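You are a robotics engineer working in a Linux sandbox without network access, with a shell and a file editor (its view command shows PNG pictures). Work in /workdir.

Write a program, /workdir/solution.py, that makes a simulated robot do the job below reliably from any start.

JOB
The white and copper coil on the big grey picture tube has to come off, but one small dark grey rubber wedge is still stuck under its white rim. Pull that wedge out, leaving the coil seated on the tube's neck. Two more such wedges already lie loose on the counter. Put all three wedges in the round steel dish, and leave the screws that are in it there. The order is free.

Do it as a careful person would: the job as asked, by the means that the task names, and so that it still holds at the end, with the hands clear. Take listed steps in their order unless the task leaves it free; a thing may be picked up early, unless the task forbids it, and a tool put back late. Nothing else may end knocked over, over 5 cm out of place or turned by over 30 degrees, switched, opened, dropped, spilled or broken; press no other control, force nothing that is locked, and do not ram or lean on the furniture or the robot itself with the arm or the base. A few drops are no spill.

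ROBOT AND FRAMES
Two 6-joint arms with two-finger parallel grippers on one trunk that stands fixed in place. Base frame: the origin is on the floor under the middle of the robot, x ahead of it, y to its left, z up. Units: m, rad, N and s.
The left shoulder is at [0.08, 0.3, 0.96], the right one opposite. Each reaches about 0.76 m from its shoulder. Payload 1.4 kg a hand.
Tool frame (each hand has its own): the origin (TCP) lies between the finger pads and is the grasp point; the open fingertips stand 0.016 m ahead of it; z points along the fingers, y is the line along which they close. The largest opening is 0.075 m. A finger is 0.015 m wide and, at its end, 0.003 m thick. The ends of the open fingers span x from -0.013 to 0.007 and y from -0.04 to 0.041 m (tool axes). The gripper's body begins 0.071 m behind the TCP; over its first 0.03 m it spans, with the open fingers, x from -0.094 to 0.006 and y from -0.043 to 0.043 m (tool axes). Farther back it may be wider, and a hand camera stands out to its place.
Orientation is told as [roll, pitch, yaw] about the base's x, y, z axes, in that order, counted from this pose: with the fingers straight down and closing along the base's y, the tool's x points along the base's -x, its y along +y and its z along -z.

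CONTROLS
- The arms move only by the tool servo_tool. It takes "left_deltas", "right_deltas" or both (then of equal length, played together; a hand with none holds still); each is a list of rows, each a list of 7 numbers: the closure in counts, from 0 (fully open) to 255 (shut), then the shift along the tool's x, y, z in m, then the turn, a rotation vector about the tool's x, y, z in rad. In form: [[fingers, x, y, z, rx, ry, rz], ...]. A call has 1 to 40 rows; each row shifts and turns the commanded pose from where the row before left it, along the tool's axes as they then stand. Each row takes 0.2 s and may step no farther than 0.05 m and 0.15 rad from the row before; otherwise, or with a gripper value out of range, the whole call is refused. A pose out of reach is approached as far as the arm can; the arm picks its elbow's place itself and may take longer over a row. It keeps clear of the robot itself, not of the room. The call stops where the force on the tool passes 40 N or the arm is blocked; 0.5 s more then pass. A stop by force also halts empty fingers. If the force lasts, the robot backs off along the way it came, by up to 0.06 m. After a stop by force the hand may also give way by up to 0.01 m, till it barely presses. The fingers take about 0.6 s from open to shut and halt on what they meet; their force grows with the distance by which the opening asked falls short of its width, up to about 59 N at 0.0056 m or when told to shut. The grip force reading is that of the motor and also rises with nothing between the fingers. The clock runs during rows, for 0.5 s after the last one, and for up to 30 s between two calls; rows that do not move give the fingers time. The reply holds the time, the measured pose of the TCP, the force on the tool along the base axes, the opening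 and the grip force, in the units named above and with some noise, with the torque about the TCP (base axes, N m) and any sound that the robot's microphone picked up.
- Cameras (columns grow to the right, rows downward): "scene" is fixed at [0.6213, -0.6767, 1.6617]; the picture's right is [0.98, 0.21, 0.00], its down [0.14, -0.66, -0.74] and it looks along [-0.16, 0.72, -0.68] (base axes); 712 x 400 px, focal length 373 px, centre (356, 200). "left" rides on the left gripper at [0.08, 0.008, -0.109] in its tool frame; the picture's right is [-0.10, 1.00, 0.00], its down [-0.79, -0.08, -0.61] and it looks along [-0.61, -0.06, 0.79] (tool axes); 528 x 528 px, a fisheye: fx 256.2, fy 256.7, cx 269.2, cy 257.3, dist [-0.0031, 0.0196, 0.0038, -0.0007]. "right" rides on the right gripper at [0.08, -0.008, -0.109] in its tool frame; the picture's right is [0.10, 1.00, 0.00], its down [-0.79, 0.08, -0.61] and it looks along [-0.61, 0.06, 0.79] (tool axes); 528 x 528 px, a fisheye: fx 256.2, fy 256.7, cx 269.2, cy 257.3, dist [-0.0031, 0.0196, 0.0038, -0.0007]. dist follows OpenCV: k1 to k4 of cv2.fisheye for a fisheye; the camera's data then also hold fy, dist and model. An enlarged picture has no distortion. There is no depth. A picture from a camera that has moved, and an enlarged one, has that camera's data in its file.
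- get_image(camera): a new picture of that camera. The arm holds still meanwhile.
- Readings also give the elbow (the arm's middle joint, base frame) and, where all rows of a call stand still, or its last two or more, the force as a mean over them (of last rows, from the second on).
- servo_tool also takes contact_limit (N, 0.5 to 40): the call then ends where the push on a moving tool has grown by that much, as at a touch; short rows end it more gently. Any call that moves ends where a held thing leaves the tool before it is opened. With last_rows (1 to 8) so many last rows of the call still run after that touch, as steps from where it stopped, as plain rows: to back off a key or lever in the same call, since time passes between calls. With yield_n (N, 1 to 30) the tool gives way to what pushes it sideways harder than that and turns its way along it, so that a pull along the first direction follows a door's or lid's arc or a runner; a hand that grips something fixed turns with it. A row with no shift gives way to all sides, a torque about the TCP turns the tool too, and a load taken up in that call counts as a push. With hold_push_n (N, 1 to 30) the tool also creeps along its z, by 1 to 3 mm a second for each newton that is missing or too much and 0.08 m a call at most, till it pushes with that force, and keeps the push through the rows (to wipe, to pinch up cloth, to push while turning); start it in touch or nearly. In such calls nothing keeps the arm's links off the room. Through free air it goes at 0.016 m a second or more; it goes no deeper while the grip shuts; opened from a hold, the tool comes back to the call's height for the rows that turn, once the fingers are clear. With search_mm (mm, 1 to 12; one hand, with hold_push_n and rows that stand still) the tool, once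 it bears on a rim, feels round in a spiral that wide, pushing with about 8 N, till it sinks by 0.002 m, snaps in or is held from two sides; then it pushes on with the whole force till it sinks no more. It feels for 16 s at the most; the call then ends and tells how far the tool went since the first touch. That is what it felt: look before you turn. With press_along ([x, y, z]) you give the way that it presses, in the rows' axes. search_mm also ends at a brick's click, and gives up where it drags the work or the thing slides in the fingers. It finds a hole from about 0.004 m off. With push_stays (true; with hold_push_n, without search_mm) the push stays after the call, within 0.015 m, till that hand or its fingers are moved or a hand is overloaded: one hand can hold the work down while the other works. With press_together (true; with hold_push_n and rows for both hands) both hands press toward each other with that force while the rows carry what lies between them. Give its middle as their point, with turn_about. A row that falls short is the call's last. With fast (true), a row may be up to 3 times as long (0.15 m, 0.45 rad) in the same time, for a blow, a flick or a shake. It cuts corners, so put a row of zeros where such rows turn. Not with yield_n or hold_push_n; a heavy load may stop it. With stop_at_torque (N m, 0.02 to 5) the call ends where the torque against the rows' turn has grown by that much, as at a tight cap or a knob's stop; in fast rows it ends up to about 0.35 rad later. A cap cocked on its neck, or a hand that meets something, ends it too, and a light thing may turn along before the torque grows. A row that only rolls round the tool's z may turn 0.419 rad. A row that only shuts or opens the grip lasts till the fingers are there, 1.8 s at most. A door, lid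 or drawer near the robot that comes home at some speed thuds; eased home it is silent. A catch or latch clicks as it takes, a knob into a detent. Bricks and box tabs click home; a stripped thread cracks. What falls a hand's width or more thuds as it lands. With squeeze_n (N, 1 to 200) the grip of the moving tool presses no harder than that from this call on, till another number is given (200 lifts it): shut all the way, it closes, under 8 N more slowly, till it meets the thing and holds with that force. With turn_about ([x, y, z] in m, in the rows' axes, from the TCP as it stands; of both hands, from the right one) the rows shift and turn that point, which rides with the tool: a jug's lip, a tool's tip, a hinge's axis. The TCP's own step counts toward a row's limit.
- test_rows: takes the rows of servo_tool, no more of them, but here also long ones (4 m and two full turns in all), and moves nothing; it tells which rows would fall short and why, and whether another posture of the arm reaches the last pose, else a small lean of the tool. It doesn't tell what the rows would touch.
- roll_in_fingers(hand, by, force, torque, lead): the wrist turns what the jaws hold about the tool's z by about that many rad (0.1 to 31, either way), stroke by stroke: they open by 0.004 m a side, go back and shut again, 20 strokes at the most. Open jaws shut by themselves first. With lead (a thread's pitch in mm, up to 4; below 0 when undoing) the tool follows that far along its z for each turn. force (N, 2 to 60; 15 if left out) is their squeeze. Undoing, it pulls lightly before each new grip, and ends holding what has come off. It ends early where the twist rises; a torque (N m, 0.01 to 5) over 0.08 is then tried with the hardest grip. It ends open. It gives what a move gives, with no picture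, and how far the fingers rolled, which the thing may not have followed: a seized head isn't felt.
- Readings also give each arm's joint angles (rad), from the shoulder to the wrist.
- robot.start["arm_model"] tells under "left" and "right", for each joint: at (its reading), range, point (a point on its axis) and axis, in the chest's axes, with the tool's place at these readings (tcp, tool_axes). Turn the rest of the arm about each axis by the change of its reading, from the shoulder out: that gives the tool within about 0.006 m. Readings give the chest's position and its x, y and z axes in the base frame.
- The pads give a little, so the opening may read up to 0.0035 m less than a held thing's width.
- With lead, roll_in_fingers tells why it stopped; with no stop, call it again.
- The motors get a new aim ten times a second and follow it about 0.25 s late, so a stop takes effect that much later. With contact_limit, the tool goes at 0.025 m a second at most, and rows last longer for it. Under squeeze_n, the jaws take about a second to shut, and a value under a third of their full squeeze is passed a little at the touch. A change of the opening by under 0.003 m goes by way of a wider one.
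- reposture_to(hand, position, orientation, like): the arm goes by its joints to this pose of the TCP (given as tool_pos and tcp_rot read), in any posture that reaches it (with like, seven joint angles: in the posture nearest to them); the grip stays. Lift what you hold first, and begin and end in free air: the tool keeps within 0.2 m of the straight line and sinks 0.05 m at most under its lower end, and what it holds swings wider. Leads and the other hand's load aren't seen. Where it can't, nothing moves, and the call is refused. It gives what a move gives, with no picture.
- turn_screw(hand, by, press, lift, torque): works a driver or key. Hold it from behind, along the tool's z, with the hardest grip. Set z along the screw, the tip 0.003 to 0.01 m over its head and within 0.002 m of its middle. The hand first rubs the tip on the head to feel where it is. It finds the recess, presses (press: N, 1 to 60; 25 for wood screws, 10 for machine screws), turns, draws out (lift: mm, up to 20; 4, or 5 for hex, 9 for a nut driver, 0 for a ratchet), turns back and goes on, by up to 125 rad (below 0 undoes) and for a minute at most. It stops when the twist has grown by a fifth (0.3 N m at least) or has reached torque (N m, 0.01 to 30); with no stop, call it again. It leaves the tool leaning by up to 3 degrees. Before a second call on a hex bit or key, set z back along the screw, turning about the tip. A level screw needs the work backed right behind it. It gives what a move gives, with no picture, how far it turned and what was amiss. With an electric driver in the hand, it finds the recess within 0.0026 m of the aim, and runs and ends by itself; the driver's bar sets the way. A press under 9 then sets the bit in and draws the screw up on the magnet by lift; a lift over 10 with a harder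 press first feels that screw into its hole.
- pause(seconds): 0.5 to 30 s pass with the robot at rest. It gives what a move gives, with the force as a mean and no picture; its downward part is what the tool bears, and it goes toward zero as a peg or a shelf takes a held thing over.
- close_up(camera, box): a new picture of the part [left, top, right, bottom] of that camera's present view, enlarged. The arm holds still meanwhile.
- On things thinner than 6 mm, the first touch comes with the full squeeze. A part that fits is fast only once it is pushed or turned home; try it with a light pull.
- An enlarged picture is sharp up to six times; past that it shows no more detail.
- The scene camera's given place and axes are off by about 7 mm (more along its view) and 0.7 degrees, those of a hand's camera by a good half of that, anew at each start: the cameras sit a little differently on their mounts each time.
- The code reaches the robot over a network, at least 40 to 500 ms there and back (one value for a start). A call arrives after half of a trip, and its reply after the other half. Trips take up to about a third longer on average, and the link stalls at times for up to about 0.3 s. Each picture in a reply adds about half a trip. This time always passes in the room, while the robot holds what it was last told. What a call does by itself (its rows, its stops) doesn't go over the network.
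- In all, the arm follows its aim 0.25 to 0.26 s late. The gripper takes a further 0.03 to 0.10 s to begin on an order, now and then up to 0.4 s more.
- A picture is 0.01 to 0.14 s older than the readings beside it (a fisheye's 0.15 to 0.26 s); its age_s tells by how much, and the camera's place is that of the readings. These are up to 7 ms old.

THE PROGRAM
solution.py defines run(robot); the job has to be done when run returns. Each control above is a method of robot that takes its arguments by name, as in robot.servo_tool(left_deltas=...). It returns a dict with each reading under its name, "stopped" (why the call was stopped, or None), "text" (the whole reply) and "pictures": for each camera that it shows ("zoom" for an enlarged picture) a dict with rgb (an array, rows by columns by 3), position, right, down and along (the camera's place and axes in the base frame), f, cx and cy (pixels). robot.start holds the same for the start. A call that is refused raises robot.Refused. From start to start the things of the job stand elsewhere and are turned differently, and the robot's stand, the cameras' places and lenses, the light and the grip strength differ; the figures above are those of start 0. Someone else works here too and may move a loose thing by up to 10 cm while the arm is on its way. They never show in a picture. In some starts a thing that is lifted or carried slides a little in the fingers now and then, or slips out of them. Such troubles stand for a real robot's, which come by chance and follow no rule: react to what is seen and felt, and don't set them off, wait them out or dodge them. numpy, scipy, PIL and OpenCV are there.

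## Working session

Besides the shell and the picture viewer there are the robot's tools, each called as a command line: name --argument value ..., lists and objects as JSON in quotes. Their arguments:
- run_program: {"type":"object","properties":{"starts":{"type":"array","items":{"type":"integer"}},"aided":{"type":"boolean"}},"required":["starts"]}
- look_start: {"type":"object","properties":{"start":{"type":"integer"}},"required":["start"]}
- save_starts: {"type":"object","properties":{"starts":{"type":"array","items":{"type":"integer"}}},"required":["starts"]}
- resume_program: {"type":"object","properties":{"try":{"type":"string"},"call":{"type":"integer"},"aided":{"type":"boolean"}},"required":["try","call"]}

Start 0 reads:
t: 0.0
left_tool_pos: [0.3067, 0.3004, 0.8849]
left_tcp_rot: [-0.007, -0.005, 0.002]
left_ft_force: [0.4, 0.2, -0.5]
left_wrist_torque: [0.02, -0.01, -0.01]
left_finger_gap: 0.0749
left_gripper_force: 0.0
left_joint angles: [-0.005, 0.138, 0.0, 2.065, 0.934, 1.564, -0.003]
left_elbow: [0.1152, 0.2983, 1.2203]
right_tool_pos: [0.3062, -0.2998, 0.8842]
right_tcp_rot: [0.007, -0.002, 0.002]
right_ft_force: [-0.1, -0.9, 0.2]
right_wrist_torque: [0.02, -0.02, 0.02]
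right_finger_gap: 0.0749
right_gripper_force: 0.2
right_joint angles: [-0.003, 0.14, 0.0, 2.065, 0.935, 1.564, -0.005]
right_elbow: [0.1169, -0.299, 1.2206]
chest position: [-0.0001, 0.0, 0.9601]
chest axes: [[1.0, 0.0, 0.0], [0.0, 1.0, 0.0], [0.0, 0.0, 1.0]]
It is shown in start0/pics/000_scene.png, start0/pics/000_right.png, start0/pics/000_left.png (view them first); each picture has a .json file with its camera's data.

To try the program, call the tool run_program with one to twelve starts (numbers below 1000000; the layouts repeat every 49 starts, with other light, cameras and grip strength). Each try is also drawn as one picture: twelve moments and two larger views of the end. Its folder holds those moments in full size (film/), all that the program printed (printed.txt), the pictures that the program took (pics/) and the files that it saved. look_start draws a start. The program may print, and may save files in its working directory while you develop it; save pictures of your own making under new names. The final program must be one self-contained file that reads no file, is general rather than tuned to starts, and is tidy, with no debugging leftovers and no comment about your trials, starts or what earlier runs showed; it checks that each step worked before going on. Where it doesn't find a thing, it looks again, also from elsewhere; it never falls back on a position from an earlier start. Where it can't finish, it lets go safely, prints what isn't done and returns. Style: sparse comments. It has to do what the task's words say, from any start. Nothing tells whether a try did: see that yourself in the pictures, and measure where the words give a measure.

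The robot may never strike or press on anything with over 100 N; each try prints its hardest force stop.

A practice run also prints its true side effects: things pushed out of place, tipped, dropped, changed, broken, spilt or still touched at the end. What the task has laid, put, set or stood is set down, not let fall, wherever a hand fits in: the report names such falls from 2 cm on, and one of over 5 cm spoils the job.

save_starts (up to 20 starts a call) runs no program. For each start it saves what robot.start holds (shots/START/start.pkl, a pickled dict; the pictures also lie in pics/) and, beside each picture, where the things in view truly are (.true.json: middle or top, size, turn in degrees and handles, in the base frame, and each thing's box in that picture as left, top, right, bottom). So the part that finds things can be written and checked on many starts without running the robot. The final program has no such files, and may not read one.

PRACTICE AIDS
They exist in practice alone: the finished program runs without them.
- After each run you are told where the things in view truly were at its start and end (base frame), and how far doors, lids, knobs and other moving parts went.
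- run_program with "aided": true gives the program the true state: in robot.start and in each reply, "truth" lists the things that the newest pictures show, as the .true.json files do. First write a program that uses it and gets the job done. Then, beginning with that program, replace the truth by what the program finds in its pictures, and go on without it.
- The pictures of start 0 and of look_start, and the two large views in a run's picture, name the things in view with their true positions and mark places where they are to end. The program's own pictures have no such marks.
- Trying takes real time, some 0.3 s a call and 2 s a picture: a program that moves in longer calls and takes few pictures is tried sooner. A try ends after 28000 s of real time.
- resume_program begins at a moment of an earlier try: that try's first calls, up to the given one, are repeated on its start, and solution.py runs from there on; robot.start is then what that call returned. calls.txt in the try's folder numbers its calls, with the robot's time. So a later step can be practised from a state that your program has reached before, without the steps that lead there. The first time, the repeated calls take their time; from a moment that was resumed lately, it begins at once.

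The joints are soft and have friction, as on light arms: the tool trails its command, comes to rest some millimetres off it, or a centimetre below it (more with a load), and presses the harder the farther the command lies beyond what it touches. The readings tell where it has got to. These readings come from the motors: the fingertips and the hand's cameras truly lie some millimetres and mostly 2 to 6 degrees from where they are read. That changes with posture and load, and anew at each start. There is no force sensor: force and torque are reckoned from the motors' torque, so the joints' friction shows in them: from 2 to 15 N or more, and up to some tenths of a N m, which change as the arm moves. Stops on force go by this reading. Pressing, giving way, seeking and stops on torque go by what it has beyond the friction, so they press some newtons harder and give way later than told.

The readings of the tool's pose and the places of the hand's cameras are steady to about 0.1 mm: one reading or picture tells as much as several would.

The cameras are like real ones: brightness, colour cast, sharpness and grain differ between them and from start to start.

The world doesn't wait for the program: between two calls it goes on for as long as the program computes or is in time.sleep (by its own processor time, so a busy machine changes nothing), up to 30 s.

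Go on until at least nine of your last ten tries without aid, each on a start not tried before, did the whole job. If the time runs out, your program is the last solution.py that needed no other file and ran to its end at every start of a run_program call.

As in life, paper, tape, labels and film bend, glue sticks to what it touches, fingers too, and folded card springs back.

```bash
cd /workdir; ls -laR . | head -50; cat start0/pics/*.json; nproc; free -g; python3 -c "import cv2, numpy, scipy; print(cv2.__version__, numpy.__version__, scipy.__version__)"
```

```text
.:
total 16
drwxr-xr-x  4 agent agent 4096 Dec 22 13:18 .
drwxr-xr-x 22 root  root  4096 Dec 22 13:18 ..
drwxr-xr-x  2 agent agent 4096 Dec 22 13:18 pics
drwxr-xr-x  3 agent agent 4096 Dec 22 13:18 start0

./pics:
total 8
drwxr-xr-x 2 agent agent 4096 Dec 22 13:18 .
drwxr-xr-x 4 agent agent 4096 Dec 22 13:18 ..

./start0:
total 12
drwxr-xr-x 3 agent agent 4096 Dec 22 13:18 .
drwxr-xr-x 4 agent agent 4096 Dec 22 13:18 ..
drwxr-xr-x 2 agent agent 4096 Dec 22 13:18 pics

./start0/pics:
total 1120
drwxr-xr-x 2 agent agent   4096 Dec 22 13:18 .
drwxr-xr-x 3 agent agent   4096 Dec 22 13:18 ..
-rw-r--r-- 1 agent agent    275 Jan  1  1970 000_left.json
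-rw-r--r-- 1 agent agent 325455 Jan  1  1970 000_left.png
-rw-r--r-- 1 agent agent    275 Jan  1  1970 000_right.json
-rw-r--r-- 1 agent agent 357857 Jan  1  1970 000_right.png
-rw-r--r-- 1 agent agent    197 Jan  1  1970 000_scene.json
-rw-r--r-- 1 agent agent 437960 Jan  1  1970 000_scene.png
{"position": [0.226, 0.309, 0.9933], "right": [0.0958, 0.9954, -0.0067], "down": [0.7839, -0.0713, 0.6168], "along": [0.6134, -0.0643, -0.7871], "f": 256.2, "cx": 269.2, "cy": 257.3, "fy": 256.7, "dist": [-0.0031, 0.0196, 0.0038, -0.0007], "model": "fisheye", "age_s": 0.202}{"position": [0.2253, -0.3086, 0.9936], "right": [-0.0997, 0.995, 0.0062], "down": [0.7852, 0.0748, 0.6147], "along": [0.6112, 0.0661, -0.7887], "f": 256.2, "cx": 269.2, "cy": 257.3, "fy": 256.7, "dist": [-0.0031, 0.0196, 0.0038, -0.0007], "model": "fisheye", "age_s": 0.188}{"position": [0.6213, -0.6767, 1.6617], "right": [0.9775, 0.2108, 0.0], "down": [0.1428, -0.6619, -0.7359], "along": [-0.1552, 0.7194, -0.6771], "f": 372.8, "cx": 356.0, "cy": 200.0, "age_s": 0.06}2
               total        used        free      shared  buff/cache   available
Mem:               3           0           3           0           0           3
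Swap:              0           0           0
4.12.0 2.3.5 1.16.1
```

View /workdir/start0/pics/000_scene.png

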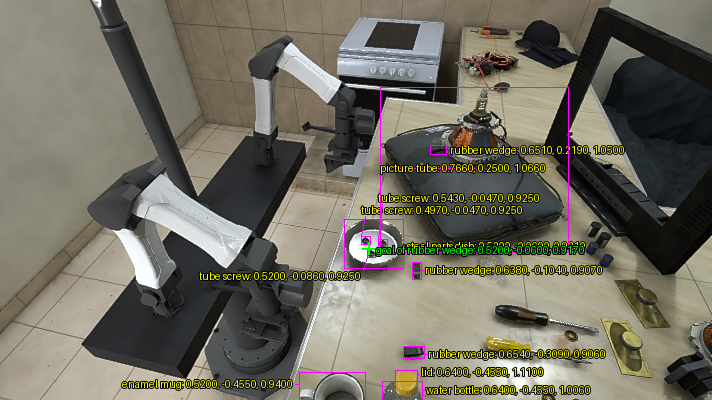

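View /workdir/start0/pics/000_right.png

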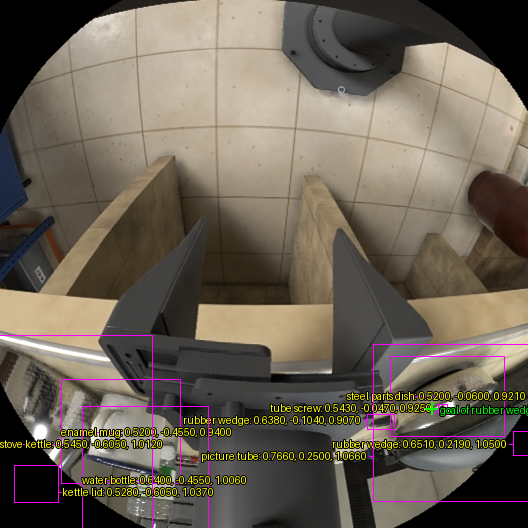

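View /workdir/start0/pics/000_left.png

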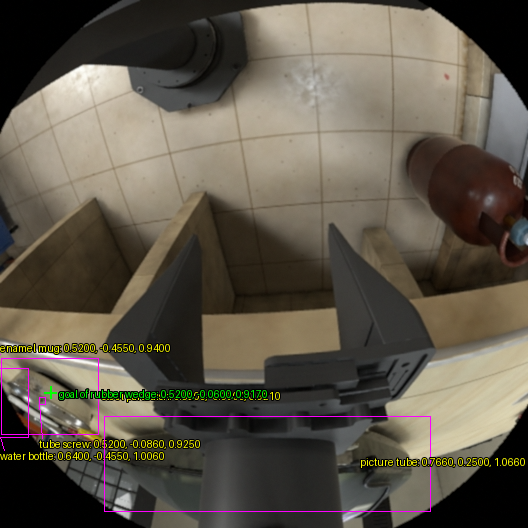

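save_starts --starts '[0,1,2,3,4,5,6,7,8,9,10,11,12,13,14,15,16,17,18,19]'

```text
shots/0: start.pkl, pics/000_scene.true.json, pics/000_right.true.json, pics/000_left.true.json
shots/1: start.pkl, pics/000_scene.true.json, pics/000_right.true.json, pics/000_left.true.json
shots/2: start.pkl, pics/000_scene.true.json, pics/000_right.true.json, pics/000_left.true.json
shots/3: start.pkl, pics/000_scene.true.json, pics/000_right.true.json, pics/000_left.true.json
shots/4: start.pkl, pics/000_scene.true.json, pics/000_right.true.json, pics/000_left.true.json
shots/5: start.pkl, pics/000_scene.true.json, pics/000_right.true.json, pics/000_left.true.json
shots/6: start.pkl, pics/000_scene.true.json, pics/000_right.true.json, pics/000_left.true.json
shots/7: start.pkl, pics/000_scene.true.json, pics/000_right.true.json, pics/000_left.true.json
shots/8: start.pkl, pics/000_scene.true.json, pics/000_right.true.json, pics/000_left.true.json
shots/9: start.pkl, pics/000_scene.true.json, pics/000_right.true.json, pics/000_left.true.json
shots/10: start.pkl, pics/000_scene.true.json, pics/000_right.true.json, pics/000_left.true.json
shots/11: start.pkl, pics/000_scene.true.json, pics/000_right.true.json, pics/000_left.true.json
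shots/12: start.pkl, pics/000_scene.true.json, pics/000_right.true.json, pics/000_left.true.json
shots/13: start.pkl, pics/000_scene.true.json, pics/000_right.true.json, pics/000_left.true.json
shots/14: start.pkl, pics/000_scene.true.json, pics/000_right.true.json, pics/000_left.true.json
shots/15: start.pkl, pics/000_scene.true.json, pics/000_right.true.json, pics/000_left.true.json
shots/16: start.pkl, pics/000_scene.true.json, pics/000_right.true.json, pics/000_left.true.json
shots/17: start.pkl, pics/000_scene.true.json, pics/000_right.true.json, pics/000_left.true.json
shots/18: start.pkl, pics/000_scene.true.json, pics/000_right.true.json, pics/000_left.true.json
shots/19: start.pkl, pics/000_scene.true.json, pics/000_right.true.json, pics/000_left.true.json
```

look_start --start 1

```text
t: 0.0
left_tool_pos: [0.3055, 0.2998, 0.8875]
left_tcp_rot: [0.005, 0.0, -0.011]
left_ft_force: [0.0, 0.0, 0.1]
left_wrist_torque: [0.02, 0.0, 0.02]
left_finger_gap: 0.0752
left_gripper_force: 0.2
left_joint angles: [0.005, 0.134, 0.0, 2.058, 0.951, 1.576, -0.005]
left_elbow: [0.114, 0.2998, 1.2223]
right_tool_pos: [0.3061, -0.2999, 0.8843]
right_tcp_rot: [-0.005, -0.002, 0.01]
right_ft_force: [-0.3, 0.7, -0.4]
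right_wrist_torque: [0.04, 0.0, 0.01]
right_finger_gap: 0.0748
right_gripper_force: 0.2
right_joint angles: [0.005, 0.14, 0.0, 2.065, 0.935, 1.576, -0.005]
right_elbow: [0.1193, -0.3016, 1.2223]
chest position: [-0.0001, 0.0001, 0.9599]
chest axes: [[1.0, 0.0, 0.0], [0.0, 1.0, 0.0], [0.0, 0.0, 1.0]]
pictures: runs/002_start1/pics/000_scene.png, runs/002_start1/pics/000_right.png, runs/002_start1/pics/000_left.png
```

save_starts --starts '[20,21,22,23,24,25,26,27,28,29,30,31,32,33,34,35,36,37,38,39]'

```text
shots/20: start.pkl, pics/000_scene.true.json, pics/000_right.true.json, pics/000_left.true.json
shots/21: start.pkl, pics/000_scene.true.json, pics/000_right.true.json, pics/000_left.true.json
shots/22: start.pkl, pics/000_scene.true.json, pics/000_right.true.json, pics/000_left.true.json
shots/23: start.pkl, pics/000_scene.true.json, pics/000_right.true.json, pics/000_left.true.json
shots/24: start.pkl, pics/000_scene.true.json, pics/000_right.true.json, pics/000_left.true.json
shots/25: start.pkl, pics/000_scene.true.json, pics/000_right.true.json, pics/000_left.true.json
shots/26: start.pkl, pics/000_scene.true.json, pics/000_right.true.json, pics/000_left.true.json
shots/27: start.pkl, pics/000_scene.true.json, pics/000_right.true.json, pics/000_left.true.json
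shots/28: start.pkl, pics/000_scene.true.json, pics/000_right.true.json, pics/000_left.true.json
shots/29: start.pkl, pics/000_scene.true.json, pics/000_right.true.json, pics/000_left.true.json
shots/30: start.pkl, pics/000_scene.true.json, pics/000_right.true.json, pics/000_left.true.json
shots/31: start.pkl, pics/000_scene.true.json, pics/000_right.true.json, pics/000_left.true.json
shots/32: start.pkl, pics/000_scene.true.json, pics/000_right.true.json, pics/000_left.true.json
shots/33: start.pkl, pics/000_scene.true.json, pics/000_right.true.json, pics/000_left.true.json
shots/34: start.pkl, pics/000_scene.true.json, pics/000_right.true.json, pics/000_left.true.json
shots/35: start.pkl, pics/000_scene.true.json, pics/000_right.true.json, pics/000_left.true.json
shots/36: start.pkl, pics/000_scene.true.json, pics/000_right.true.json, pics/000_left.true.json
shots/37: start.pkl, pics/000_scene.true.json, pics/000_right.true.json, pics/000_left.true.json
shots/38: start.pkl, pics/000_scene.true.json, pics/000_right.true.json, pics/000_left.true.json
shots/39: start.pkl, pics/000_scene.true.json, pics/000_right.true.json, pics/000_left.true.json
```

```bash
cd /workdir; cat shots/0/pics/000_scene.true.json; echo; ls shots/0/pics; python3 -c "
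import pickle
s=pickle.load(open('shots/0/start.pkl','rb'))
for k,v in s.items():
    if k=='pictures':
        for c,p in v.items(): print(c,{a:(b if a!='rgb' else b.shape) for a,b in p.items()})
    else: print(k,repr(v))
"
```

```text
{"time_s": 0.0, "things": [{"name": "rubber wedge", "centre": [0.651, 0.219, 1.05], "size": [0.042, 0.019, 0.014], "yaw": -167.0, "tilt": 17, "foot_top_z": [1.037, 1.063], "box": [430, 145, 446, 154]}, {"name": "steel parts dish", "centre": [0.52, -0.06, 0.921], "size": [0.15, 0.146, 0.042], "yaw": -90.0, "tilt": 0, "foot_top_z": [0.9, 0.942], "box": [344, 219, 403, 268]}, {"name": "rubber wedge", "centre": [0.638, -0.104, 0.907], "size": [0.042, 0.019, 0.014], "yaw": 99.0, "tilt": 0, "foot_top_z": [0.9, 0.914], "box": [412, 262, 421, 279]}, {"name": "rubber wedge", "centre": [0.654, -0.309, 0.906], "size": [0.042, 0.019, 0.013], "yaw": -162.0, "tilt": 0, "foot_top_z": [0.9, 0.913], "box": [403, 346, 424, 358]}, {"name": "enamel mug", "centre": [0.52, -0.455, 0.94], "size": [0.118, 0.086, 0.08], "yaw": -180.0, "tilt": 0, "foot_top_z": [0.9, 0.98], "handles": [[0.463, -0.455, 0.951]], "box": [299, 372, 365, 400]}, {"name": "tube screw", "centre": [0.52, -0.086, 0.925], "size": [0.021, 0.021, 0.022], "yaw": -90.0, "tilt": 0, "foot_top_z": [0.914, 0.936], "box": [367, 249, 375, 257]}, {"name": "tube screw", "centre": [0.497, -0.047, 0.925], "size": [0.021, 0.021, 0.022], "yaw": -10.0, "tilt": 0, "foot_top_z": [0.914, 0.936], "box": [361, 236, 370, 244]}, {"name": "tube screw", "centre": [0.543, -0.047, 0.925], "size": [0.021, 0.021, 0.022], "yaw": -50.0, "tilt": 0, "foot_top_z": [0.914, 0.936], "box": [378, 239, 387, 247]}, {"name": "water bottle", "centre": [0.64, -0.455, 1.006], "size": [0.064, 0.064, 0.213], "yaw": -90.0, "tilt": 0, "foot_top_z":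 [0.9, 1.113], "box": [382, 381, 422, 400]}, {"name": "stove kettle", "centre": [0.545, -0.605, 1.012], "size": [0.232, 0.199, 0.224], "yaw": 180.0, "tilt": 0, "foot_top_z": [0.9, 1.124], "handles": [[0.528, -0.605, 1.111]]}, {"name": "kettle lid", "centre": [0.528, -0.605, 1.037], "size": [0.098, 0.098, 0.037], "yaw": 180.0, "tilt": 0, "foot_top_z": [1.019, 1.056], "handles": [[0.528, -0.605, 1.052]]}, {"name": "lid", "centre": [0.64, -0.455, 1.11], "size": [0.032, 0.032, 0.013], "yaw": -90.0, "tilt": 0, "foot_top_z": [1.103, 1.116], "box": [395, 370, 417, 395]}, {"name": "picture tube", "centre": [0.766, 0.25, 1.066], "size": [0.488, 0.431, 0.332], "yaw": -60.0, "tilt": 0, "foot_top_z": [0.9, 1.232], "box": [380, 87, 568, 252]}]}
000_left.json
000_left.png
000_left.true.json
000_right.json
000_right.png
000_right.true.json
000_scene.json
000_scene.png
000_scene.true.json
stopped None
text 't: 0.0\nleft_tool_pos: [0.3067, 0.3004, 0.8849]\nleft_tcp_rot: [-0.007, -0.005, 0.002]\nleft_ft_force: [0.4, 0.2, -0.5]\nleft_wrist_torque: [0.02, -0.01, -0.01]\nleft_finger_gap: 0.0749\nleft_gripper_force: 0.0\nleft_joint angles: [-0.005, 0.138, 0.0, 2.065, 0.934, 1.564, -0.003]\nleft_elbow: [0.1152, 0.2983, 1.2203]\nright_tool_pos: [0.3062, -0.2998, 0.8842]\nright_tcp_rot: [0.007, -0.002, 0.002]\nright_ft_force: [-0.1, -0.9, 0.2]\nright_wrist_torque: [0.02, -0.02, 0.02]\nright_finger_gap: 0.0749\nright_gripper_force: 0.2\nright_joint angles: [-0.003, 0.14, 0.0, 2.065, 0.935, 1.564, -0.005]\nright_elbow: [0.1169, -0.299, 1.2206]\nchest position: [-0.0001, 0.0, 0.9601]\nchest axes: [[1.0, 0.0, 0.0], [0.0, 1.0, 0.0], [0.0, 0.0, 1.0]]'
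t 0.0
left_tool_pos [0.3067, 0.3004, 0.8849]
left_tcp_rot [-0.007, -0.005, 0.002]
left_ft_force [0.4, 0.2, -0.5]
left_wrist_torque [0.02, -0.01, -0.01]
left_finger_gap 0.0749
left_gripper_force 0.0
left_joint angles [-0.005, 0.138, 0.0, 2.065, 0.934, 1.564, -0.003]
left_elbow [0.1152, 0.2983, 1.2203]
right_tool_pos [0.3062, -0.2998, 0.8842]
right_tcp_rot [0.007, -0.002, 0.002]
right_ft_force [-0.1, -0.9, 0.2]
right_wrist_torque [0.02, -0.02, 0.02]
right_finger_gap 0.0749
right_gripper_force 0.2
right_joint angles [-0.003, 0.14, 0.0, 2.065, 0.935, 1.564, -0.005]
right_elbow [0.1169, -0.299, 1.2206]
chest position [-0.0001, 0.0, 0.9601]
chest axes [[1.0, 0.0, 0.0], [0.0, 1.0, 0.0], [0.0, 0.0, 1.0]]
scene {'position': array([ 0.6213, -0.6767,  1.6617]), 'right': array([0.9775, 0.2108, 0.    ]), 'down': array([ 0.1428, -0.6619, -0.7359]), 'along': array([-0.1552,  0.7194, -0.6771]), 'f': 372.8, 'cx': 356.0, 'cy': 200.0, 'age_s': 0.06, 'rgb': (400, 712, 3)}
right {'position': array([ 0.2253, -0.3086,  0.9936]), 'right': array([-0.0997,  0.995 ,  0.0062]), 'down': array([0.7852, 0.0748, 0.6147]), 'along': array([ 0.6112,  0.0661, -0.7887]), 'f': 256.2, 'cx': 269.2, 'cy': 257.3, 'fy': 256.7, 'dist': array([-0.0031,  0.0196,  0.0038, -0.0007]), 'model': 'fisheye', 'age_s': 0.188, 'rgb': (528, 528, 3)}
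left {'position': array([0.226 , 0.309 , 0.9933]), 'right': array([ 0.0958,  0.9954, -0.0067]), 'down': array([ 0.7839, -0.0713,  0.6168]), 'along': array([ 0.6134, -0.0643, -0.7871]), 'f': 256.2, 'cx': 269.2, 'cy': 257.3, 'fy': 256.7, 'dist': array([-0.0031,  0.0196,  0.0038, -0.0007]), 'model': 'fisheye', 'age_s': 0.202, 'rgb': (528, 528, 3)}
arm_model {'left': {'at': [-0.00541, 0.13736, 0.0, 2.06472, 0.93445, 1.56382, -0.00401], 'range': [[-2.58309, 3.01942], [-1.53589, 2.05949], [0.0, 0.0], [0.03491, 3.05433], [-1.53589, 1.53589], [0.03491, 3.10669], [-2.05949, 2.05949]], 'point': [[0.06, 0.3, -0.0409], [0.08, 0.3001, 0.0], [0.08, 0.3001, 0.0], [0.1161, 0.3003, 0.2615], [0.3493, 0.3015, 0.1654], [0.3892, 0.3018, 0.0916], [0.3499, 0.3013, 0.0561]], 'axis': [[0.0, 0.0, -1.0], [-0.0054, 1.0, 0.0], [0.0, 0.0, 0.0], [-0.0054, 1.0, 0.0], [-0.0054, 1.0, 0.0], [1.0, 0.0054, 0.0052], [-0.0053, 0.007, 1.0]], 'slides': [False, False, False, False, False, False, False], 'tcp': [0.3066, 0.3003, -0.0751], 'tool_axes': [[-1.0, -0.0014, -0.0053], [-0.0014, 1.0, -0.007], [0.0053, -0.007, -1.0]]}, 'right': {'at': [-0.00349, 0.13945, 0.0, 2.0649, 0.93462, 1.56399, -0.00524], 'range': [[-2.58309, 3.01942], [-1.53589, 2.05949], [0.0, 0.0], [0.03491, 3.05433], [-1.53589, 1.53589], [0.03491, 3.10669], [-2.05949, 2.05949]], 'point': [[0.06, -0.3, -0.0409], [0.08, -0.3, 0.0], [0.08, -0.3, 0.0], [0.1167, -0.3002, 0.2614], [0.3497, -0.301, 0.1647], [0.3894, -0.3012, 0.0908], [0.3499, -0.3008, 0.0554]], 'axis': [[0.0, 0.0, 1.0], [0.0035, 1.0, 0.0], [0.0, 0.0, 0.0], [0.0035, 1.0, 0.0], [0.0035, 1.0, 0.0], [-1.0, 0.0035, -0.0025], [0.0025, 0.0068, -1.0]], 'slides': [False, False, False, False, False, False, False], 'tcp': [0.3063, -0.3, -0.0757], 'tool_axes': [[-1.0, -0.0018, -0.0025], [-0.0018,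 1.0, 0.0068], [0.0025, 0.0068, -1.0]]}}
```

View /workdir/runs/002_start1/pics/000_scene.png

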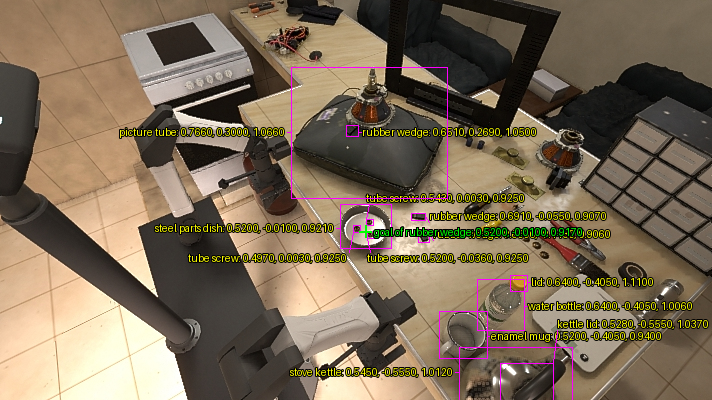

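```bash
cd /workdir; cat > tab.py <<'E'
import pickle,json,sys,os,numpy as np
for i in sorted(int(d) for d in os.listdir('shots')):
    s=pickle.load(open(f'shots/{i}/start.pkl','rb'))
    T=json.load(open(f'shots/{i}/pics/000_scene.true.json'))['things']
    p=s['pictures']['scene']
    f=lambda n:[(t['centre'],t['yaw'],t['tilt']) for t in T if t['name']==n]
    print(i,'cam',p['position'].round(2),p['along'].round(2),round(p['f']),p['rgb'].shape[:2],'tube',f('picture tube'),'dish',[d[0] for d in f('steel parts dish')],'mug',[d[0][:2] for d in f('enamel mug')],'bot',[d[0][:2] for d in f('water bottle')])
    print('     W',f('rubber wedge'), s['chest position'], s['left_tool_pos'])
E
python3 tab.py
```

```text
0 cam [ 0.62 -0.68  1.66] [-0.16  0.72 -0.68] 373 (400, 712) tube [([0.766, 0.25, 1.066], -60.0, 0)] dish [[0.52, -0.06, 0.921]] mug [[0.52, -0.455]] bot [[0.64, -0.455]]
     W [([0.651, 0.219, 1.05], -167.0, 17), ([0.638, -0.104, 0.907], 99.0, 0), ([0.654, -0.309, 0.906], -162.0, 0)] [-0.0001, 0.0, 0.9601] [0.3067, 0.3004, 0.8849]
1 cam [ 0.18 -0.48  1.77] [ 0.34  0.53 -0.77] 338 (400, 712) tube [([0.766, 0.3, 1.066], -60.0, 0)] dish [[0.52, -0.01, 0.921]] mug [[0.52, -0.405]] bot [[0.64, -0.405]]
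     W [([0.651, 0.269, 1.05], -167.0, 17), ([0.691, -0.055, 0.907], -40.0, 0), ([0.659, -0.118, 0.906], -109.0, 0)] [-0.0001, 0.0001, 0.9599] [0.3055, 0.2998, 0.8875]
2 cam [ 0.09 -0.77  1.97] [ 0.31  0.61 -0.73] 499 (400, 712) tube [([0.716, 0.25, 1.066], -60.0, 0)] dish [[0.47, -0.06, 0.921]] mug [[0.47, -0.455]] bot [[0.59, -0.455]]
     W [([0.601, 0.219, 1.05], -167.0, 17), ([0.563, -0.247, 0.907], 171.0, 0), ([0.639, -0.201, 0.906], 118.0, 0)] [-0.0002, 0.0001, 0.9601] [0.307, 0.2996, 0.8852]
3 cam [ 0.56 -0.64  1.69] [-0.09  0.76 -0.64] 462 (400, 712) tube [([0.766, 0.3, 1.066], -60.0, 0)] dish [[0.52, -0.01, 0.921]] mug [[0.52, -0.405]] bot [[0.64, -0.405]]
     W [([0.651, 0.269, 1.05], -167.0, 17), ([0.678, -0.093, 0.907], 61.0, 0), ([0.641, -0.149, 0.906], -1.0, 0)] [-0.0, -0.0002, 0.9601] [0.3061, 0.2974, 0.8858]
4 cam [0.22 0.61 1.62] [ 0.37 -0.62 -0.69] 431 (400, 712) tube [([0.816, 0.25, 1.066], -60.0, 0)] dish [[0.57, -0.06, 0.921]] mug [[0.57, -0.455]] bot [[0.69, -0.455]]
     W [([0.701, 0.219, 1.05], -167.0, 17), ([0.696, -0.109, 0.907], 41.0, 0), ([0.633, -0.273, 0.906], -1.0, 0)] [-0.0002, -0.0, 0.96] [0.3985, 0.3004, 0.8856]
5 cam [0.27 0.55 1.72] [ 0.34 -0.53 -0.78] 421 (400, 712) tube [([0.816, 0.3, 1.066], -60.0, 0)] dish [[0.57, -0.01, 0.921]] mug [[0.57, -0.405]] bot [[0.69, -0.405]]
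     W [([0.701, 0.269, 1.05], -167.0, 17), ([0.729, -0.192, 0.907], -53.0, 0), ([0.662, -0.252, 0.906], -84.0, 0)] [-0.0001, -0.0001, 0.96] [0.3974, 0.3, 0.8851]
6 cam [0.71 0.61 1.69] [-0.24 -0.67 -0.7 ] 550 (400, 712) tube [([0.766, 0.25, 1.066], -60.0, 0)] dish [[0.52, -0.06, 0.921]] mug [[0.52, -0.455]] bot [[0.64, -0.455]]
     W [([0.651, 0.219, 1.05], -167.0, 17), ([0.679, -0.11, 0.907], -59.0, 0), ([0.662, -0.243, 0.906], -35.0, 0)] [0.0001, -0.0001, 0.96] [0.3036, 0.3003, 0.8865]
7 cam [0.77 0.67 1.57] [-0.35 -0.72 -0.6 ] 550 (400, 712) tube [([0.766, 0.25, 1.066], -60.0, 0)] dish [[0.52, -0.06, 0.921]] mug [[0.52, -0.455]] bot [[0.64, -0.455]]
     W [([0.651, 0.219, 1.05], -167.0, 17), ([0.672, -0.131, 0.907], 90.0, 0), ([0.601, -0.208, 0.906], 119.0, 0)] [-0.0003, -0.0001, 0.96] [0.3066, 0.2978, 0.8846]
8 cam [ 0.57 -0.57  1.79] [-0.11  0.59 -0.8 ] 398 (400, 712) tube [] dish [[0.52, -0.11, 0.921]] mug [[0.52, -0.505]] bot [[0.64, -0.505]]
     W [([0.651, 0.169, 1.05], -167.0, 17), ([0.56, -0.216, 0.907], -15.0, 0), ([0.552, -0.305, 0.906], 41.0, 0)] [-0.0002, -0.0, 0.96] [0.3068, 0.2982, 0.8855]
9 cam [1.14 0.02 1.7 ] [-0.72 -0.05 -0.7 ] 550 (400, 712) tube [([0.766, 0.25, 1.066], -60.0, 0)] dish [[0.52, -0.06, 0.921]] mug [[0.52, -0.455]] bot [[0.64, -0.455]]
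     W [([0.651, 0.219, 1.05], -167.0, 17), ([0.678, -0.16, 0.907], 81.0, 0), ([0.574, -0.323, 0.906], 71.0, 0)] [-0.0001, -0.0001, 0.9599] [0.3044, 0.303, 0.8857]
10 cam [0.79 0.62 1.61] [-0.38 -0.72 -0.59] 550 (400, 712) tube [] dish [[0.52, -0.11, 0.921]] mug [[0.52, -0.505]] bot [[0.64, -0.505]]
     W [([0.651, 0.169, 1.05], -167.0, 17), ([0.629, -0.168, 0.907], 111.0, 0), ([0.502, -0.304, 0.906], 64.0, 0)] [-0.0, 0.0001, 0.96] [0.3079, 0.3001, 0.8854]
11 cam [0.13 0.56 1.67] [ 0.4  -0.55 -0.73] 420 (400, 712) tube [([0.766, 0.25, 1.066], -60.0, 0)] dish [[0.52, -0.06, 0.921]] mug [[0.52, -0.455]] bot [[0.64, -0.455]]
     W [([0.651, 0.219, 1.05], -167.0, 17), ([0.627, -0.158, 0.907], -95.0, 0), ([0.578, -0.282, 0.906], -139.0, 0)] [-0.0002, -0.0, 0.9599] [0.3055, 0.2997, 0.8845]
12 cam [0.17 0.47 1.78] [ 0.32 -0.49 -0.81] 398 (400, 712) tube [([0.716, 0.2, 1.066], -60.0, 0)] dish [[0.47, -0.11, 0.921]] mug [[0.47, -0.505]] bot [[0.59, -0.505]]
     W [([0.601, 0.169, 1.05], -167.0, 17), ([0.558, -0.241, 0.907], -92.0, 0), ([0.531, -0.378, 0.906], -22.0, 0)] [0.0001, 0.0, 0.9601] [0.3075, 0.3025, 0.8847]
13 cam [ 0.02 -0.38  1.75] [ 0.53  0.48 -0.7 ] 446 (400, 712) tube [([0.766, 0.25, 1.066], -60.0, 0)] dish [[0.52, -0.06, 0.921]] mug [[0.52, -0.455]] bot [[0.64, -0.455]]
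     W [([0.651, 0.219, 1.05], -167.0, 17), ([0.629, -0.146, 0.907], -162.0, 0), ([0.48, -0.203, 0.906], 143.0, 0)] [-0.0001, 0.0002, 0.9599] [0.3063, 0.298, 0.8845]
14 cam [ 1.11 -0.18  1.69] [-0.67  0.21 -0.71] 453 (400, 712) tube [] dish [[0.52, -0.11, 0.921]] mug [[0.52, -0.505]] bot [[0.64, -0.505]]
     W [([0.651, 0.169, 1.05], -167.0, 17), ([0.554, -0.218, 0.907], -174.0, 0), ([0.682, -0.256, 0.906], 170.0, 0)] [0.0001, 0.0001, 0.9598] [0.3084, 0.2999, 0.8851]
15 cam [ 0.84 -0.46  1.71] [-0.45  0.56 -0.7 ] 442 (400, 712) tube [([0.716, 0.3, 1.066], -60.0, 0)] dish [[0.47, -0.01, 0.921]] mug [[0.47, -0.405]] bot [[0.59, -0.405]]
     W [([0.601, 0.269, 1.05], -167.0, 17), ([0.641, -0.068, 0.907], -165.0, 0), ([0.526, -0.197, 0.906], -104.0, 0)] [0.0003, -0.0001, 0.9599] [0.3037, 0.3, 0.8867]
16 cam [ 0.09 -0.57  1.64] [ 0.42  0.63 -0.65] 346 (400, 712) tube [([0.766, 0.3, 1.066], -60.0, 0)] dish [[0.52, -0.01, 0.921]] mug [[0.52, -0.405]] bot [[0.64, -0.405]]
     W [([0.651, 0.269, 1.05], -167.0, 17), ([0.638, -0.05, 0.907], 8.0, 0), ([0.652, -0.13, 0.906], 170.0, 0)] [-0.0, -0.0001, 0.9601] [0.3028, 0.2997, 0.8886]
17 cam [0.13 0.84 1.91] [ 0.28 -0.64 -0.71] 550 (400, 712) tube [([0.716, 0.3, 1.066], -60.0, 0)] dish [[0.47, -0.01, 0.921]] mug [[0.47, -0.405]] bot [[0.59, -0.405]]
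     W [([0.601, 0.269, 1.05], -167.0, 17), ([0.634, -0.118, 0.907], -134.0, 0), ([0.561, -0.3, 0.906], 42.0, 0)] [-0.0, -0.0001, 0.9601] [0.3055, 0.3024, 0.8852]
18 cam [0.06 0.45 1.73] [ 0.51 -0.53 -0.68] 550 (400, 712) tube [([0.716, 0.25, 1.066], -60.0, 0)] dish [[0.47, -0.06, 0.921]] mug [[0.47, -0.455]] bot [[0.59, -0.455]]
     W [([0.601, 0.219, 1.05], -167.0, 17), ([0.637, -0.206, 0.907], 71.0, 0), ([0.478, -0.164, 0.906], -179.0, 0)] [0.0, 0.0, 0.9599] [0.3054, 0.3, 0.8852]
19 cam [0.8  0.45 1.79] [-0.37 -0.52 -0.78] 550 (400, 712) tube [] dish [[0.52, -0.11, 0.921]] mug [[0.52, -0.505]] bot [[0.64, -0.505]]
     W [([0.651, 0.169, 1.05], -167.0, 17), ([0.597, -0.294, 0.907], -33.0, 0), ([0.521, -0.351, 0.906], 40.0, 0)] [-0.0, 0.0002, 0.9598] [0.3064, 0.298, 0.8846]
20 cam [0.11 0.55 1.62] [ 0.51 -0.52 -0.68] 446 (400, 712) tube [([0.816, 0.3, 1.066], -60.0, 0)] dish [[0.57, -0.01, 0.921]] mug [[0.57, -0.405]] bot [[0.69, -0.405]]
     W [([0.701, 0.269, 1.05], -167.0, 17), ([0.715, -0.204, 0.907], -106.0, 0), ([0.7, -0.141, 0.906], 3.0, 0)] [-0.0, -0.0001, 0.9599] [0.3996, 0.3035, 0.8856]
21 cam [ 1.21 -0.17  1.53] [-0.81  0.27 -0.52] 503 (400, 712) tube [([0.766, 0.25, 1.066], -60.0, 0)] dish [[0.52, -0.06, 0.921]] mug [[0.52, -0.455]] bot [[0.64, -0.455]]
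     W [([0.651, 0.219, 1.05], -167.0, 17), ([0.643, -0.126, 0.907], 3.0, 0), ([0.541, -0.171, 0.906], -62.0, 0)] [-0.0001, 0.0001, 0.96] [0.3072, 0.3001, 0.8858]
22 cam [1.   0.18 1.82] [-0.51 -0.25 -0.82] 550 (400, 712) tube [([0.816, 0.2, 1.066], -60.0, 0)] dish [[0.57, -0.11, 0.921]] mug [[0.57, -0.505]] bot [[0.69, -0.505]]
     W [([0.701, 0.169, 1.05], -167.0, 17), ([0.735, -0.268, 0.907], -86.0, 0), ([0.578, -0.226, 0.906], -114.0, 0)] [0.0001, -0.0001, 0.9601] [0.3972, 0.2999, 0.8852]
23 cam [-0.16  0.71  1.87] [ 0.51 -0.51 -0.69] 550 (400, 712) tube [([0.766, 0.3, 1.066], -60.0, 0)] dish [[0.52, -0.01, 0.921]] mug [[0.52, -0.405]] bot [[0.64, -0.405]]
     W [([0.651, 0.269, 1.05], -167.0, 17), ([0.617, -0.188, 0.907], 130.0, 0), ([0.527, -0.174, 0.906], 116.0, 0)] [-0.0002, -0.0, 0.9601] [0.3074, 0.3016, 0.8851]
24 cam [ 0.19 -0.68  1.57] [ 0.38  0.72 -0.59] 358 (400, 712) tube [([0.766, 0.25, 1.066], -60.0, 0)] dish [[0.52, -0.06, 0.921]] mug [[0.52, -0.455]] bot [[0.64, -0.455]]
     W [([0.651, 0.219, 1.05], -167.0, 17), ([0.673, -0.174, 0.907], 97.0, 0), ([0.661, -0.269, 0.906], 125.0, 0)] [-0.0, 0.0001, 0.9601] [0.3053, 0.3027, 0.8848]
25 cam [ 1.18 -0.26  1.63] [-0.71  0.27 -0.65] 447 (400, 712) tube [([0.816, 0.2, 1.066], -60.0, 0)] dish [[0.57, -0.11, 0.921]] mug [[0.57, -0.505]] bot [[0.69, -0.505]]
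     W [([0.701, 0.169, 1.05], -167.0, 17), ([0.7, -0.298, 0.907], -130.0, 0), ([0.577, -0.227, 0.906], 8.0, 0)] [0.0001, -0.0001, 0.9602] [0.397, 0.3015, 0.8861]
26 cam [ 0.31 -0.68  1.61] [ 0.3   0.73 -0.62] 365 (400, 712) tube [([0.816, 0.25, 1.066], -60.0, 0)] dish [[0.57, -0.06, 0.921]] mug [[0.57, -0.455]] bot [[0.69, -0.455]]
     W [([0.701, 0.219, 1.05], -167.0, 17), ([0.722, -0.254, 0.907], 23.0, 0), ([0.685, -0.307, 0.906], 102.0, 0)] [0.0003, -0.0002, 0.9599] [0.3997, 0.2974, 0.8859]
27 cam [0.6  0.68 1.63] [-0.13 -0.8  -0.59] 550 (400, 712) tube [] dish [[0.52, -0.11, 0.921]] mug [[0.52, -0.505]] bot [[0.64, -0.505]]
     W [([0.651, 0.169, 1.05], -167.0, 17), ([0.6, -0.239, 0.907], 145.0, 0), ([0.581, -0.35, 0.906], -111.0, 0)] [0.0001, 0.0, 0.9602] [0.3061, 0.3003, 0.885]
28 cam [ 0.12 -0.63  2.09] [ 0.29  0.52 -0.8 ] 477 (400, 712) tube [([0.766, 0.3, 1.066], -60.0, 0)] dish [[0.52, -0.01, 0.921]] mug [[0.52, -0.405]] bot [[0.64, -0.405]]
     W [([0.651, 0.269, 1.05], -167.0, 17), ([0.686, -0.1, 0.907], -165.0, 0), ([0.553, -0.234, 0.906], -142.0, 0)] [-0.0, -0.0001, 0.96] [0.3066, 0.3022, 0.8854]
29 cam [0.16 0.54 1.72] [ 0.36 -0.52 -0.77] 417 (400, 712) tube [([0.766, 0.25, 1.066], -60.0, 0)] dish [[0.52, -0.06, 0.921]] mug [[0.52, -0.455]] bot [[0.64, -0.455]]
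     W [([0.651, 0.219, 1.05], -167.0, 17), ([0.688, -0.197, 0.907], -157.0, 0), ([0.527, -0.181, 0.906], -6.0, 0)] [0.0001, -0.0, 0.9599] [0.3055, 0.3009, 0.8847]
30 cam [ 0.18 -0.63  1.63] [ 0.38  0.67 -0.64] 352 (400, 712) tube [([0.766, 0.25, 1.066], -60.0, 0)] dish [[0.52, -0.06, 0.921]] mug [[0.52, -0.455]] bot [[0.64, -0.455]]
     W [([0.651, 0.219, 1.05], -167.0, 17), ([0.656, -0.143, 0.907], -70.0, 0), ([0.646, -0.26, 0.906], -95.0, 0)] [-0.0, -0.0001, 0.96] [0.3066, 0.298, 0.8857]
31 cam [0.13 0.5  1.76] [ 0.41 -0.44 -0.8 ] 446 (400, 712) tube [([0.766, 0.35, 1.066], -60.0, 0)] dish [[0.52, 0.04, 0.921]] mug [[0.52, -0.355]] bot [[0.64, -0.355]]
     W [([0.651, 0.319, 1.05], -167.0, 17), ([0.684, -0.13, 0.907], 164.0, 0), ([0.549, -0.181, 0.906], -133.0, 0)] [0.0, 0.0001, 0.9601] [0.3066, 0.3004, 0.8853]
32 cam [0.02 0.69 1.96] [ 0.41 -0.53 -0.74] 550 (400, 712) tube [([0.816, 0.25, 1.066], -60.0, 0)] dish [[0.57, -0.06, 0.921]] mug [[0.57, -0.455]] bot [[0.69, -0.455]]
     W [([0.701, 0.219, 1.05], -167.0, 17), ([0.659, -0.221, 0.907], -10.0, 0), ([0.62, -0.326, 0.906], 130.0, 0)] [0.0, 0.0001, 0.9601] [0.3972, 0.297, 0.8855]
33 cam [0.27 0.61 1.64] [ 0.33 -0.63 -0.71] 422 (400, 712) tube [([0.816, 0.25, 1.066], -60.0, 0)] dish [[0.57, -0.06, 0.921]] mug [[0.57, -0.455]] bot [[0.69, -0.455]]
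     W [([0.701, 0.219, 1.05], -167.0, 17), ([0.66, -0.207, 0.907], -121.0, 0), ([0.725, -0.243, 0.906], 174.0, 0)] [-0.0001, -0.0002, 0.96] [0.3964, 0.2997, 0.8853]
34 cam [-0.12  0.75  1.91] [ 0.46 -0.56 -0.69] 550 (400, 712) tube [([0.716, 0.25, 1.066], -60.0, 0)] dish [[0.47, -0.06, 0.921]] mug [[0.47, -0.455]] bot [[0.59, -0.455]]
     W [([0.601, 0.219, 1.05], -167.0, 17), ([0.628, -0.219, 0.907], 105.0, 0), ([0.638, -0.326, 0.906], 6.0, 0)] [-0.0, 0.0001, 0.9601] [0.3022, 0.3023, 0.8886]
35 cam [ 0.12 -0.58  1.71] [ 0.41  0.59 -0.7 ] 372 (400, 712) tube [] dish [[0.52, -0.11, 0.921]] mug [[0.52, -0.505]] bot [[0.64, -0.505]]
     W [([0.651, 0.169, 1.05], -167.0, 17), ([0.57, -0.229, 0.907], 26.0, 0), ([0.515, -0.343, 0.906], 8.0, 0)] [0.0, 0.0, 0.9599] [0.3075, 0.3, 0.8854]
36 cam [ 0.03 -0.7   2.04] [ 0.38  0.53 -0.76] 500 (400, 712) tube [([0.766, 0.25, 1.066], -60.0, 0)] dish [[0.52, -0.06, 0.921]] mug [[0.52, -0.455]] bot [[0.64, -0.455]]
     W [([0.651, 0.219, 1.05], -167.0, 17), ([0.69, -0.238, 0.907], -124.0, 0), ([0.596, -0.323, 0.906], -159.0, 0)] [0.0001, 0.0001, 0.96] [0.3049, 0.2998, 0.8867]
37 cam [ 0.03 -0.39  1.74] [ 0.56  0.5  -0.66] 513 (400, 712) tube [([0.766, 0.25, 1.066], -60.0, 0)] dish [[0.52, -0.06, 0.921]] mug [[0.52, -0.455]] bot [[0.64, -0.455]]
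     W [([0.651, 0.219, 1.05], -167.0, 17), ([0.679, -0.164, 0.907], 86.0, 0), ([0.537, -0.168, 0.906], 27.0, 0)] [-0.0001, -0.0001, 0.9599] [0.3054, 0.3022, 0.8847]
38 cam [0.11 0.62 1.6 ] [ 0.42 -0.62 -0.66] 422 (400, 712) tube [([0.766, 0.25, 1.066], -60.0, 0)] dish [[0.52, -0.06, 0.921]] mug [[0.52, -0.455]] bot [[0.64, -0.455]]
     W [([0.651, 0.219, 1.05], -167.0, 17), ([0.625, -0.164, 0.907], 164.0, 0), ([0.566, -0.321, 0.906], -57.0, 0)] [-0.0001, 0.0001, 0.9599] [0.3054, 0.3023, 0.8858]
39 cam [0.35 0.56 1.76] [ 0.2  -0.64 -0.74] 550 (400, 712) tube [([0.766, 0.25, 1.066], -60.0, 0)] dish [[0.52, -0.06, 0.921]] mug [[0.52, -0.455]] bot [[0.64, -0.455]]
     W [([0.651, 0.219, 1.05], -167.0, 17), ([0.666, -0.128, 0.907], -118.0, 0), ([0.6, -0.186, 0.906], 109.0, 0)] [0.0, 0.0001, 0.9601] [0.3063, 0.3014, 0.8857]
```

save_starts --starts '[40,41,42,43,44,45,46,47,48,49,50,51,52,53,54,55,56,57,58,59]'

```text
shots/40: start.pkl, pics/000_scene.true.json, pics/000_right.true.json, pics/000_left.true.json
shots/41: start.pkl, pics/000_scene.true.json, pics/000_right.true.json, pics/000_left.true.json
shots/42: start.pkl, pics/000_scene.true.json, pics/000_right.true.json, pics/000_left.true.json
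shots/43: start.pkl, pics/000_scene.true.json, pics/000_right.true.json, pics/000_left.true.json
shots/44: start.pkl, pics/000_scene.true.json, pics/000_right.true.json, pics/000_left.true.json
shots/45: start.pkl, pics/000_scene.true.json, pics/000_right.true.json, pics/000_left.true.json
shots/46: start.pkl, pics/000_scene.true.json, pics/000_right.true.json, pics/000_left.true.json
shots/47: start.pkl, pics/000_scene.true.json, pics/000_right.true.json, pics/000_left.true.json
shots/48: start.pkl, pics/000_scene.true.json, pics/000_right.true.json, pics/000_left.true.json
shots/49: start.pkl, pics/000_scene.true.json, pics/000_right.true.json, pics/000_left.true.json
shots/50: start.pkl, pics/000_scene.true.json, pics/000_right.true.json, pics/000_left.true.json
shots/51: start.pkl, pics/000_scene.true.json, pics/000_right.true.json, pics/000_left.true.json
shots/52: start.pkl, pics/000_scene.true.json, pics/000_right.true.json, pics/000_left.true.json
shots/53: start.pkl, pics/000_scene.true.json, pics/000_right.true.json, pics/000_left.true.json
shots/54: start.pkl, pics/000_scene.true.json, pics/000_right.true.json, pics/000_left.true.json
shots/55: start.pkl, pics/000_scene.true.json, pics/000_right.true.json, pics/000_left.true.json
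shots/56: start.pkl, pics/000_scene.true.json, pics/000_right.true.json, pics/000_left.true.json
shots/57: start.pkl, pics/000_scene.true.json, pics/000_right.true.json, pics/000_left.true.json
shots/58: start.pkl, pics/000_scene.true.json, pics/000_right.true.json, pics/000_left.true.json
shots/59: start.pkl, pics/000_scene.true.json, pics/000_right.true.json, pics/000_left.true.json
```

```bash
cd /workdir; cat > mont.py <<'E'
import pickle,sys,numpy as np,cv2
ids=[int(a) for a in sys.argv[2:]]
ims=[]
for i in ids:
    s=pickle.load(open(f'shots/{i}/start.pkl','rb'))
    im=s['pictures']['scene']['rgb'][...,::-1].copy()
    cv2.putText(im,str(i),(5,20),0,0.7,(0,255,255),2)
    ims.append(im)
while len(ims)%2: ims.append(ims[0]*0)
cv2.imwrite(sys.argv[1],np.vstack([np.hstack(ims[k:k+2]) for k in range(0,len(ims),2)]))
E
mkdir -p v; python3 mont.py v/m1.png 0 3 6 9 13 18 21 22
```

```text
(no output)
```

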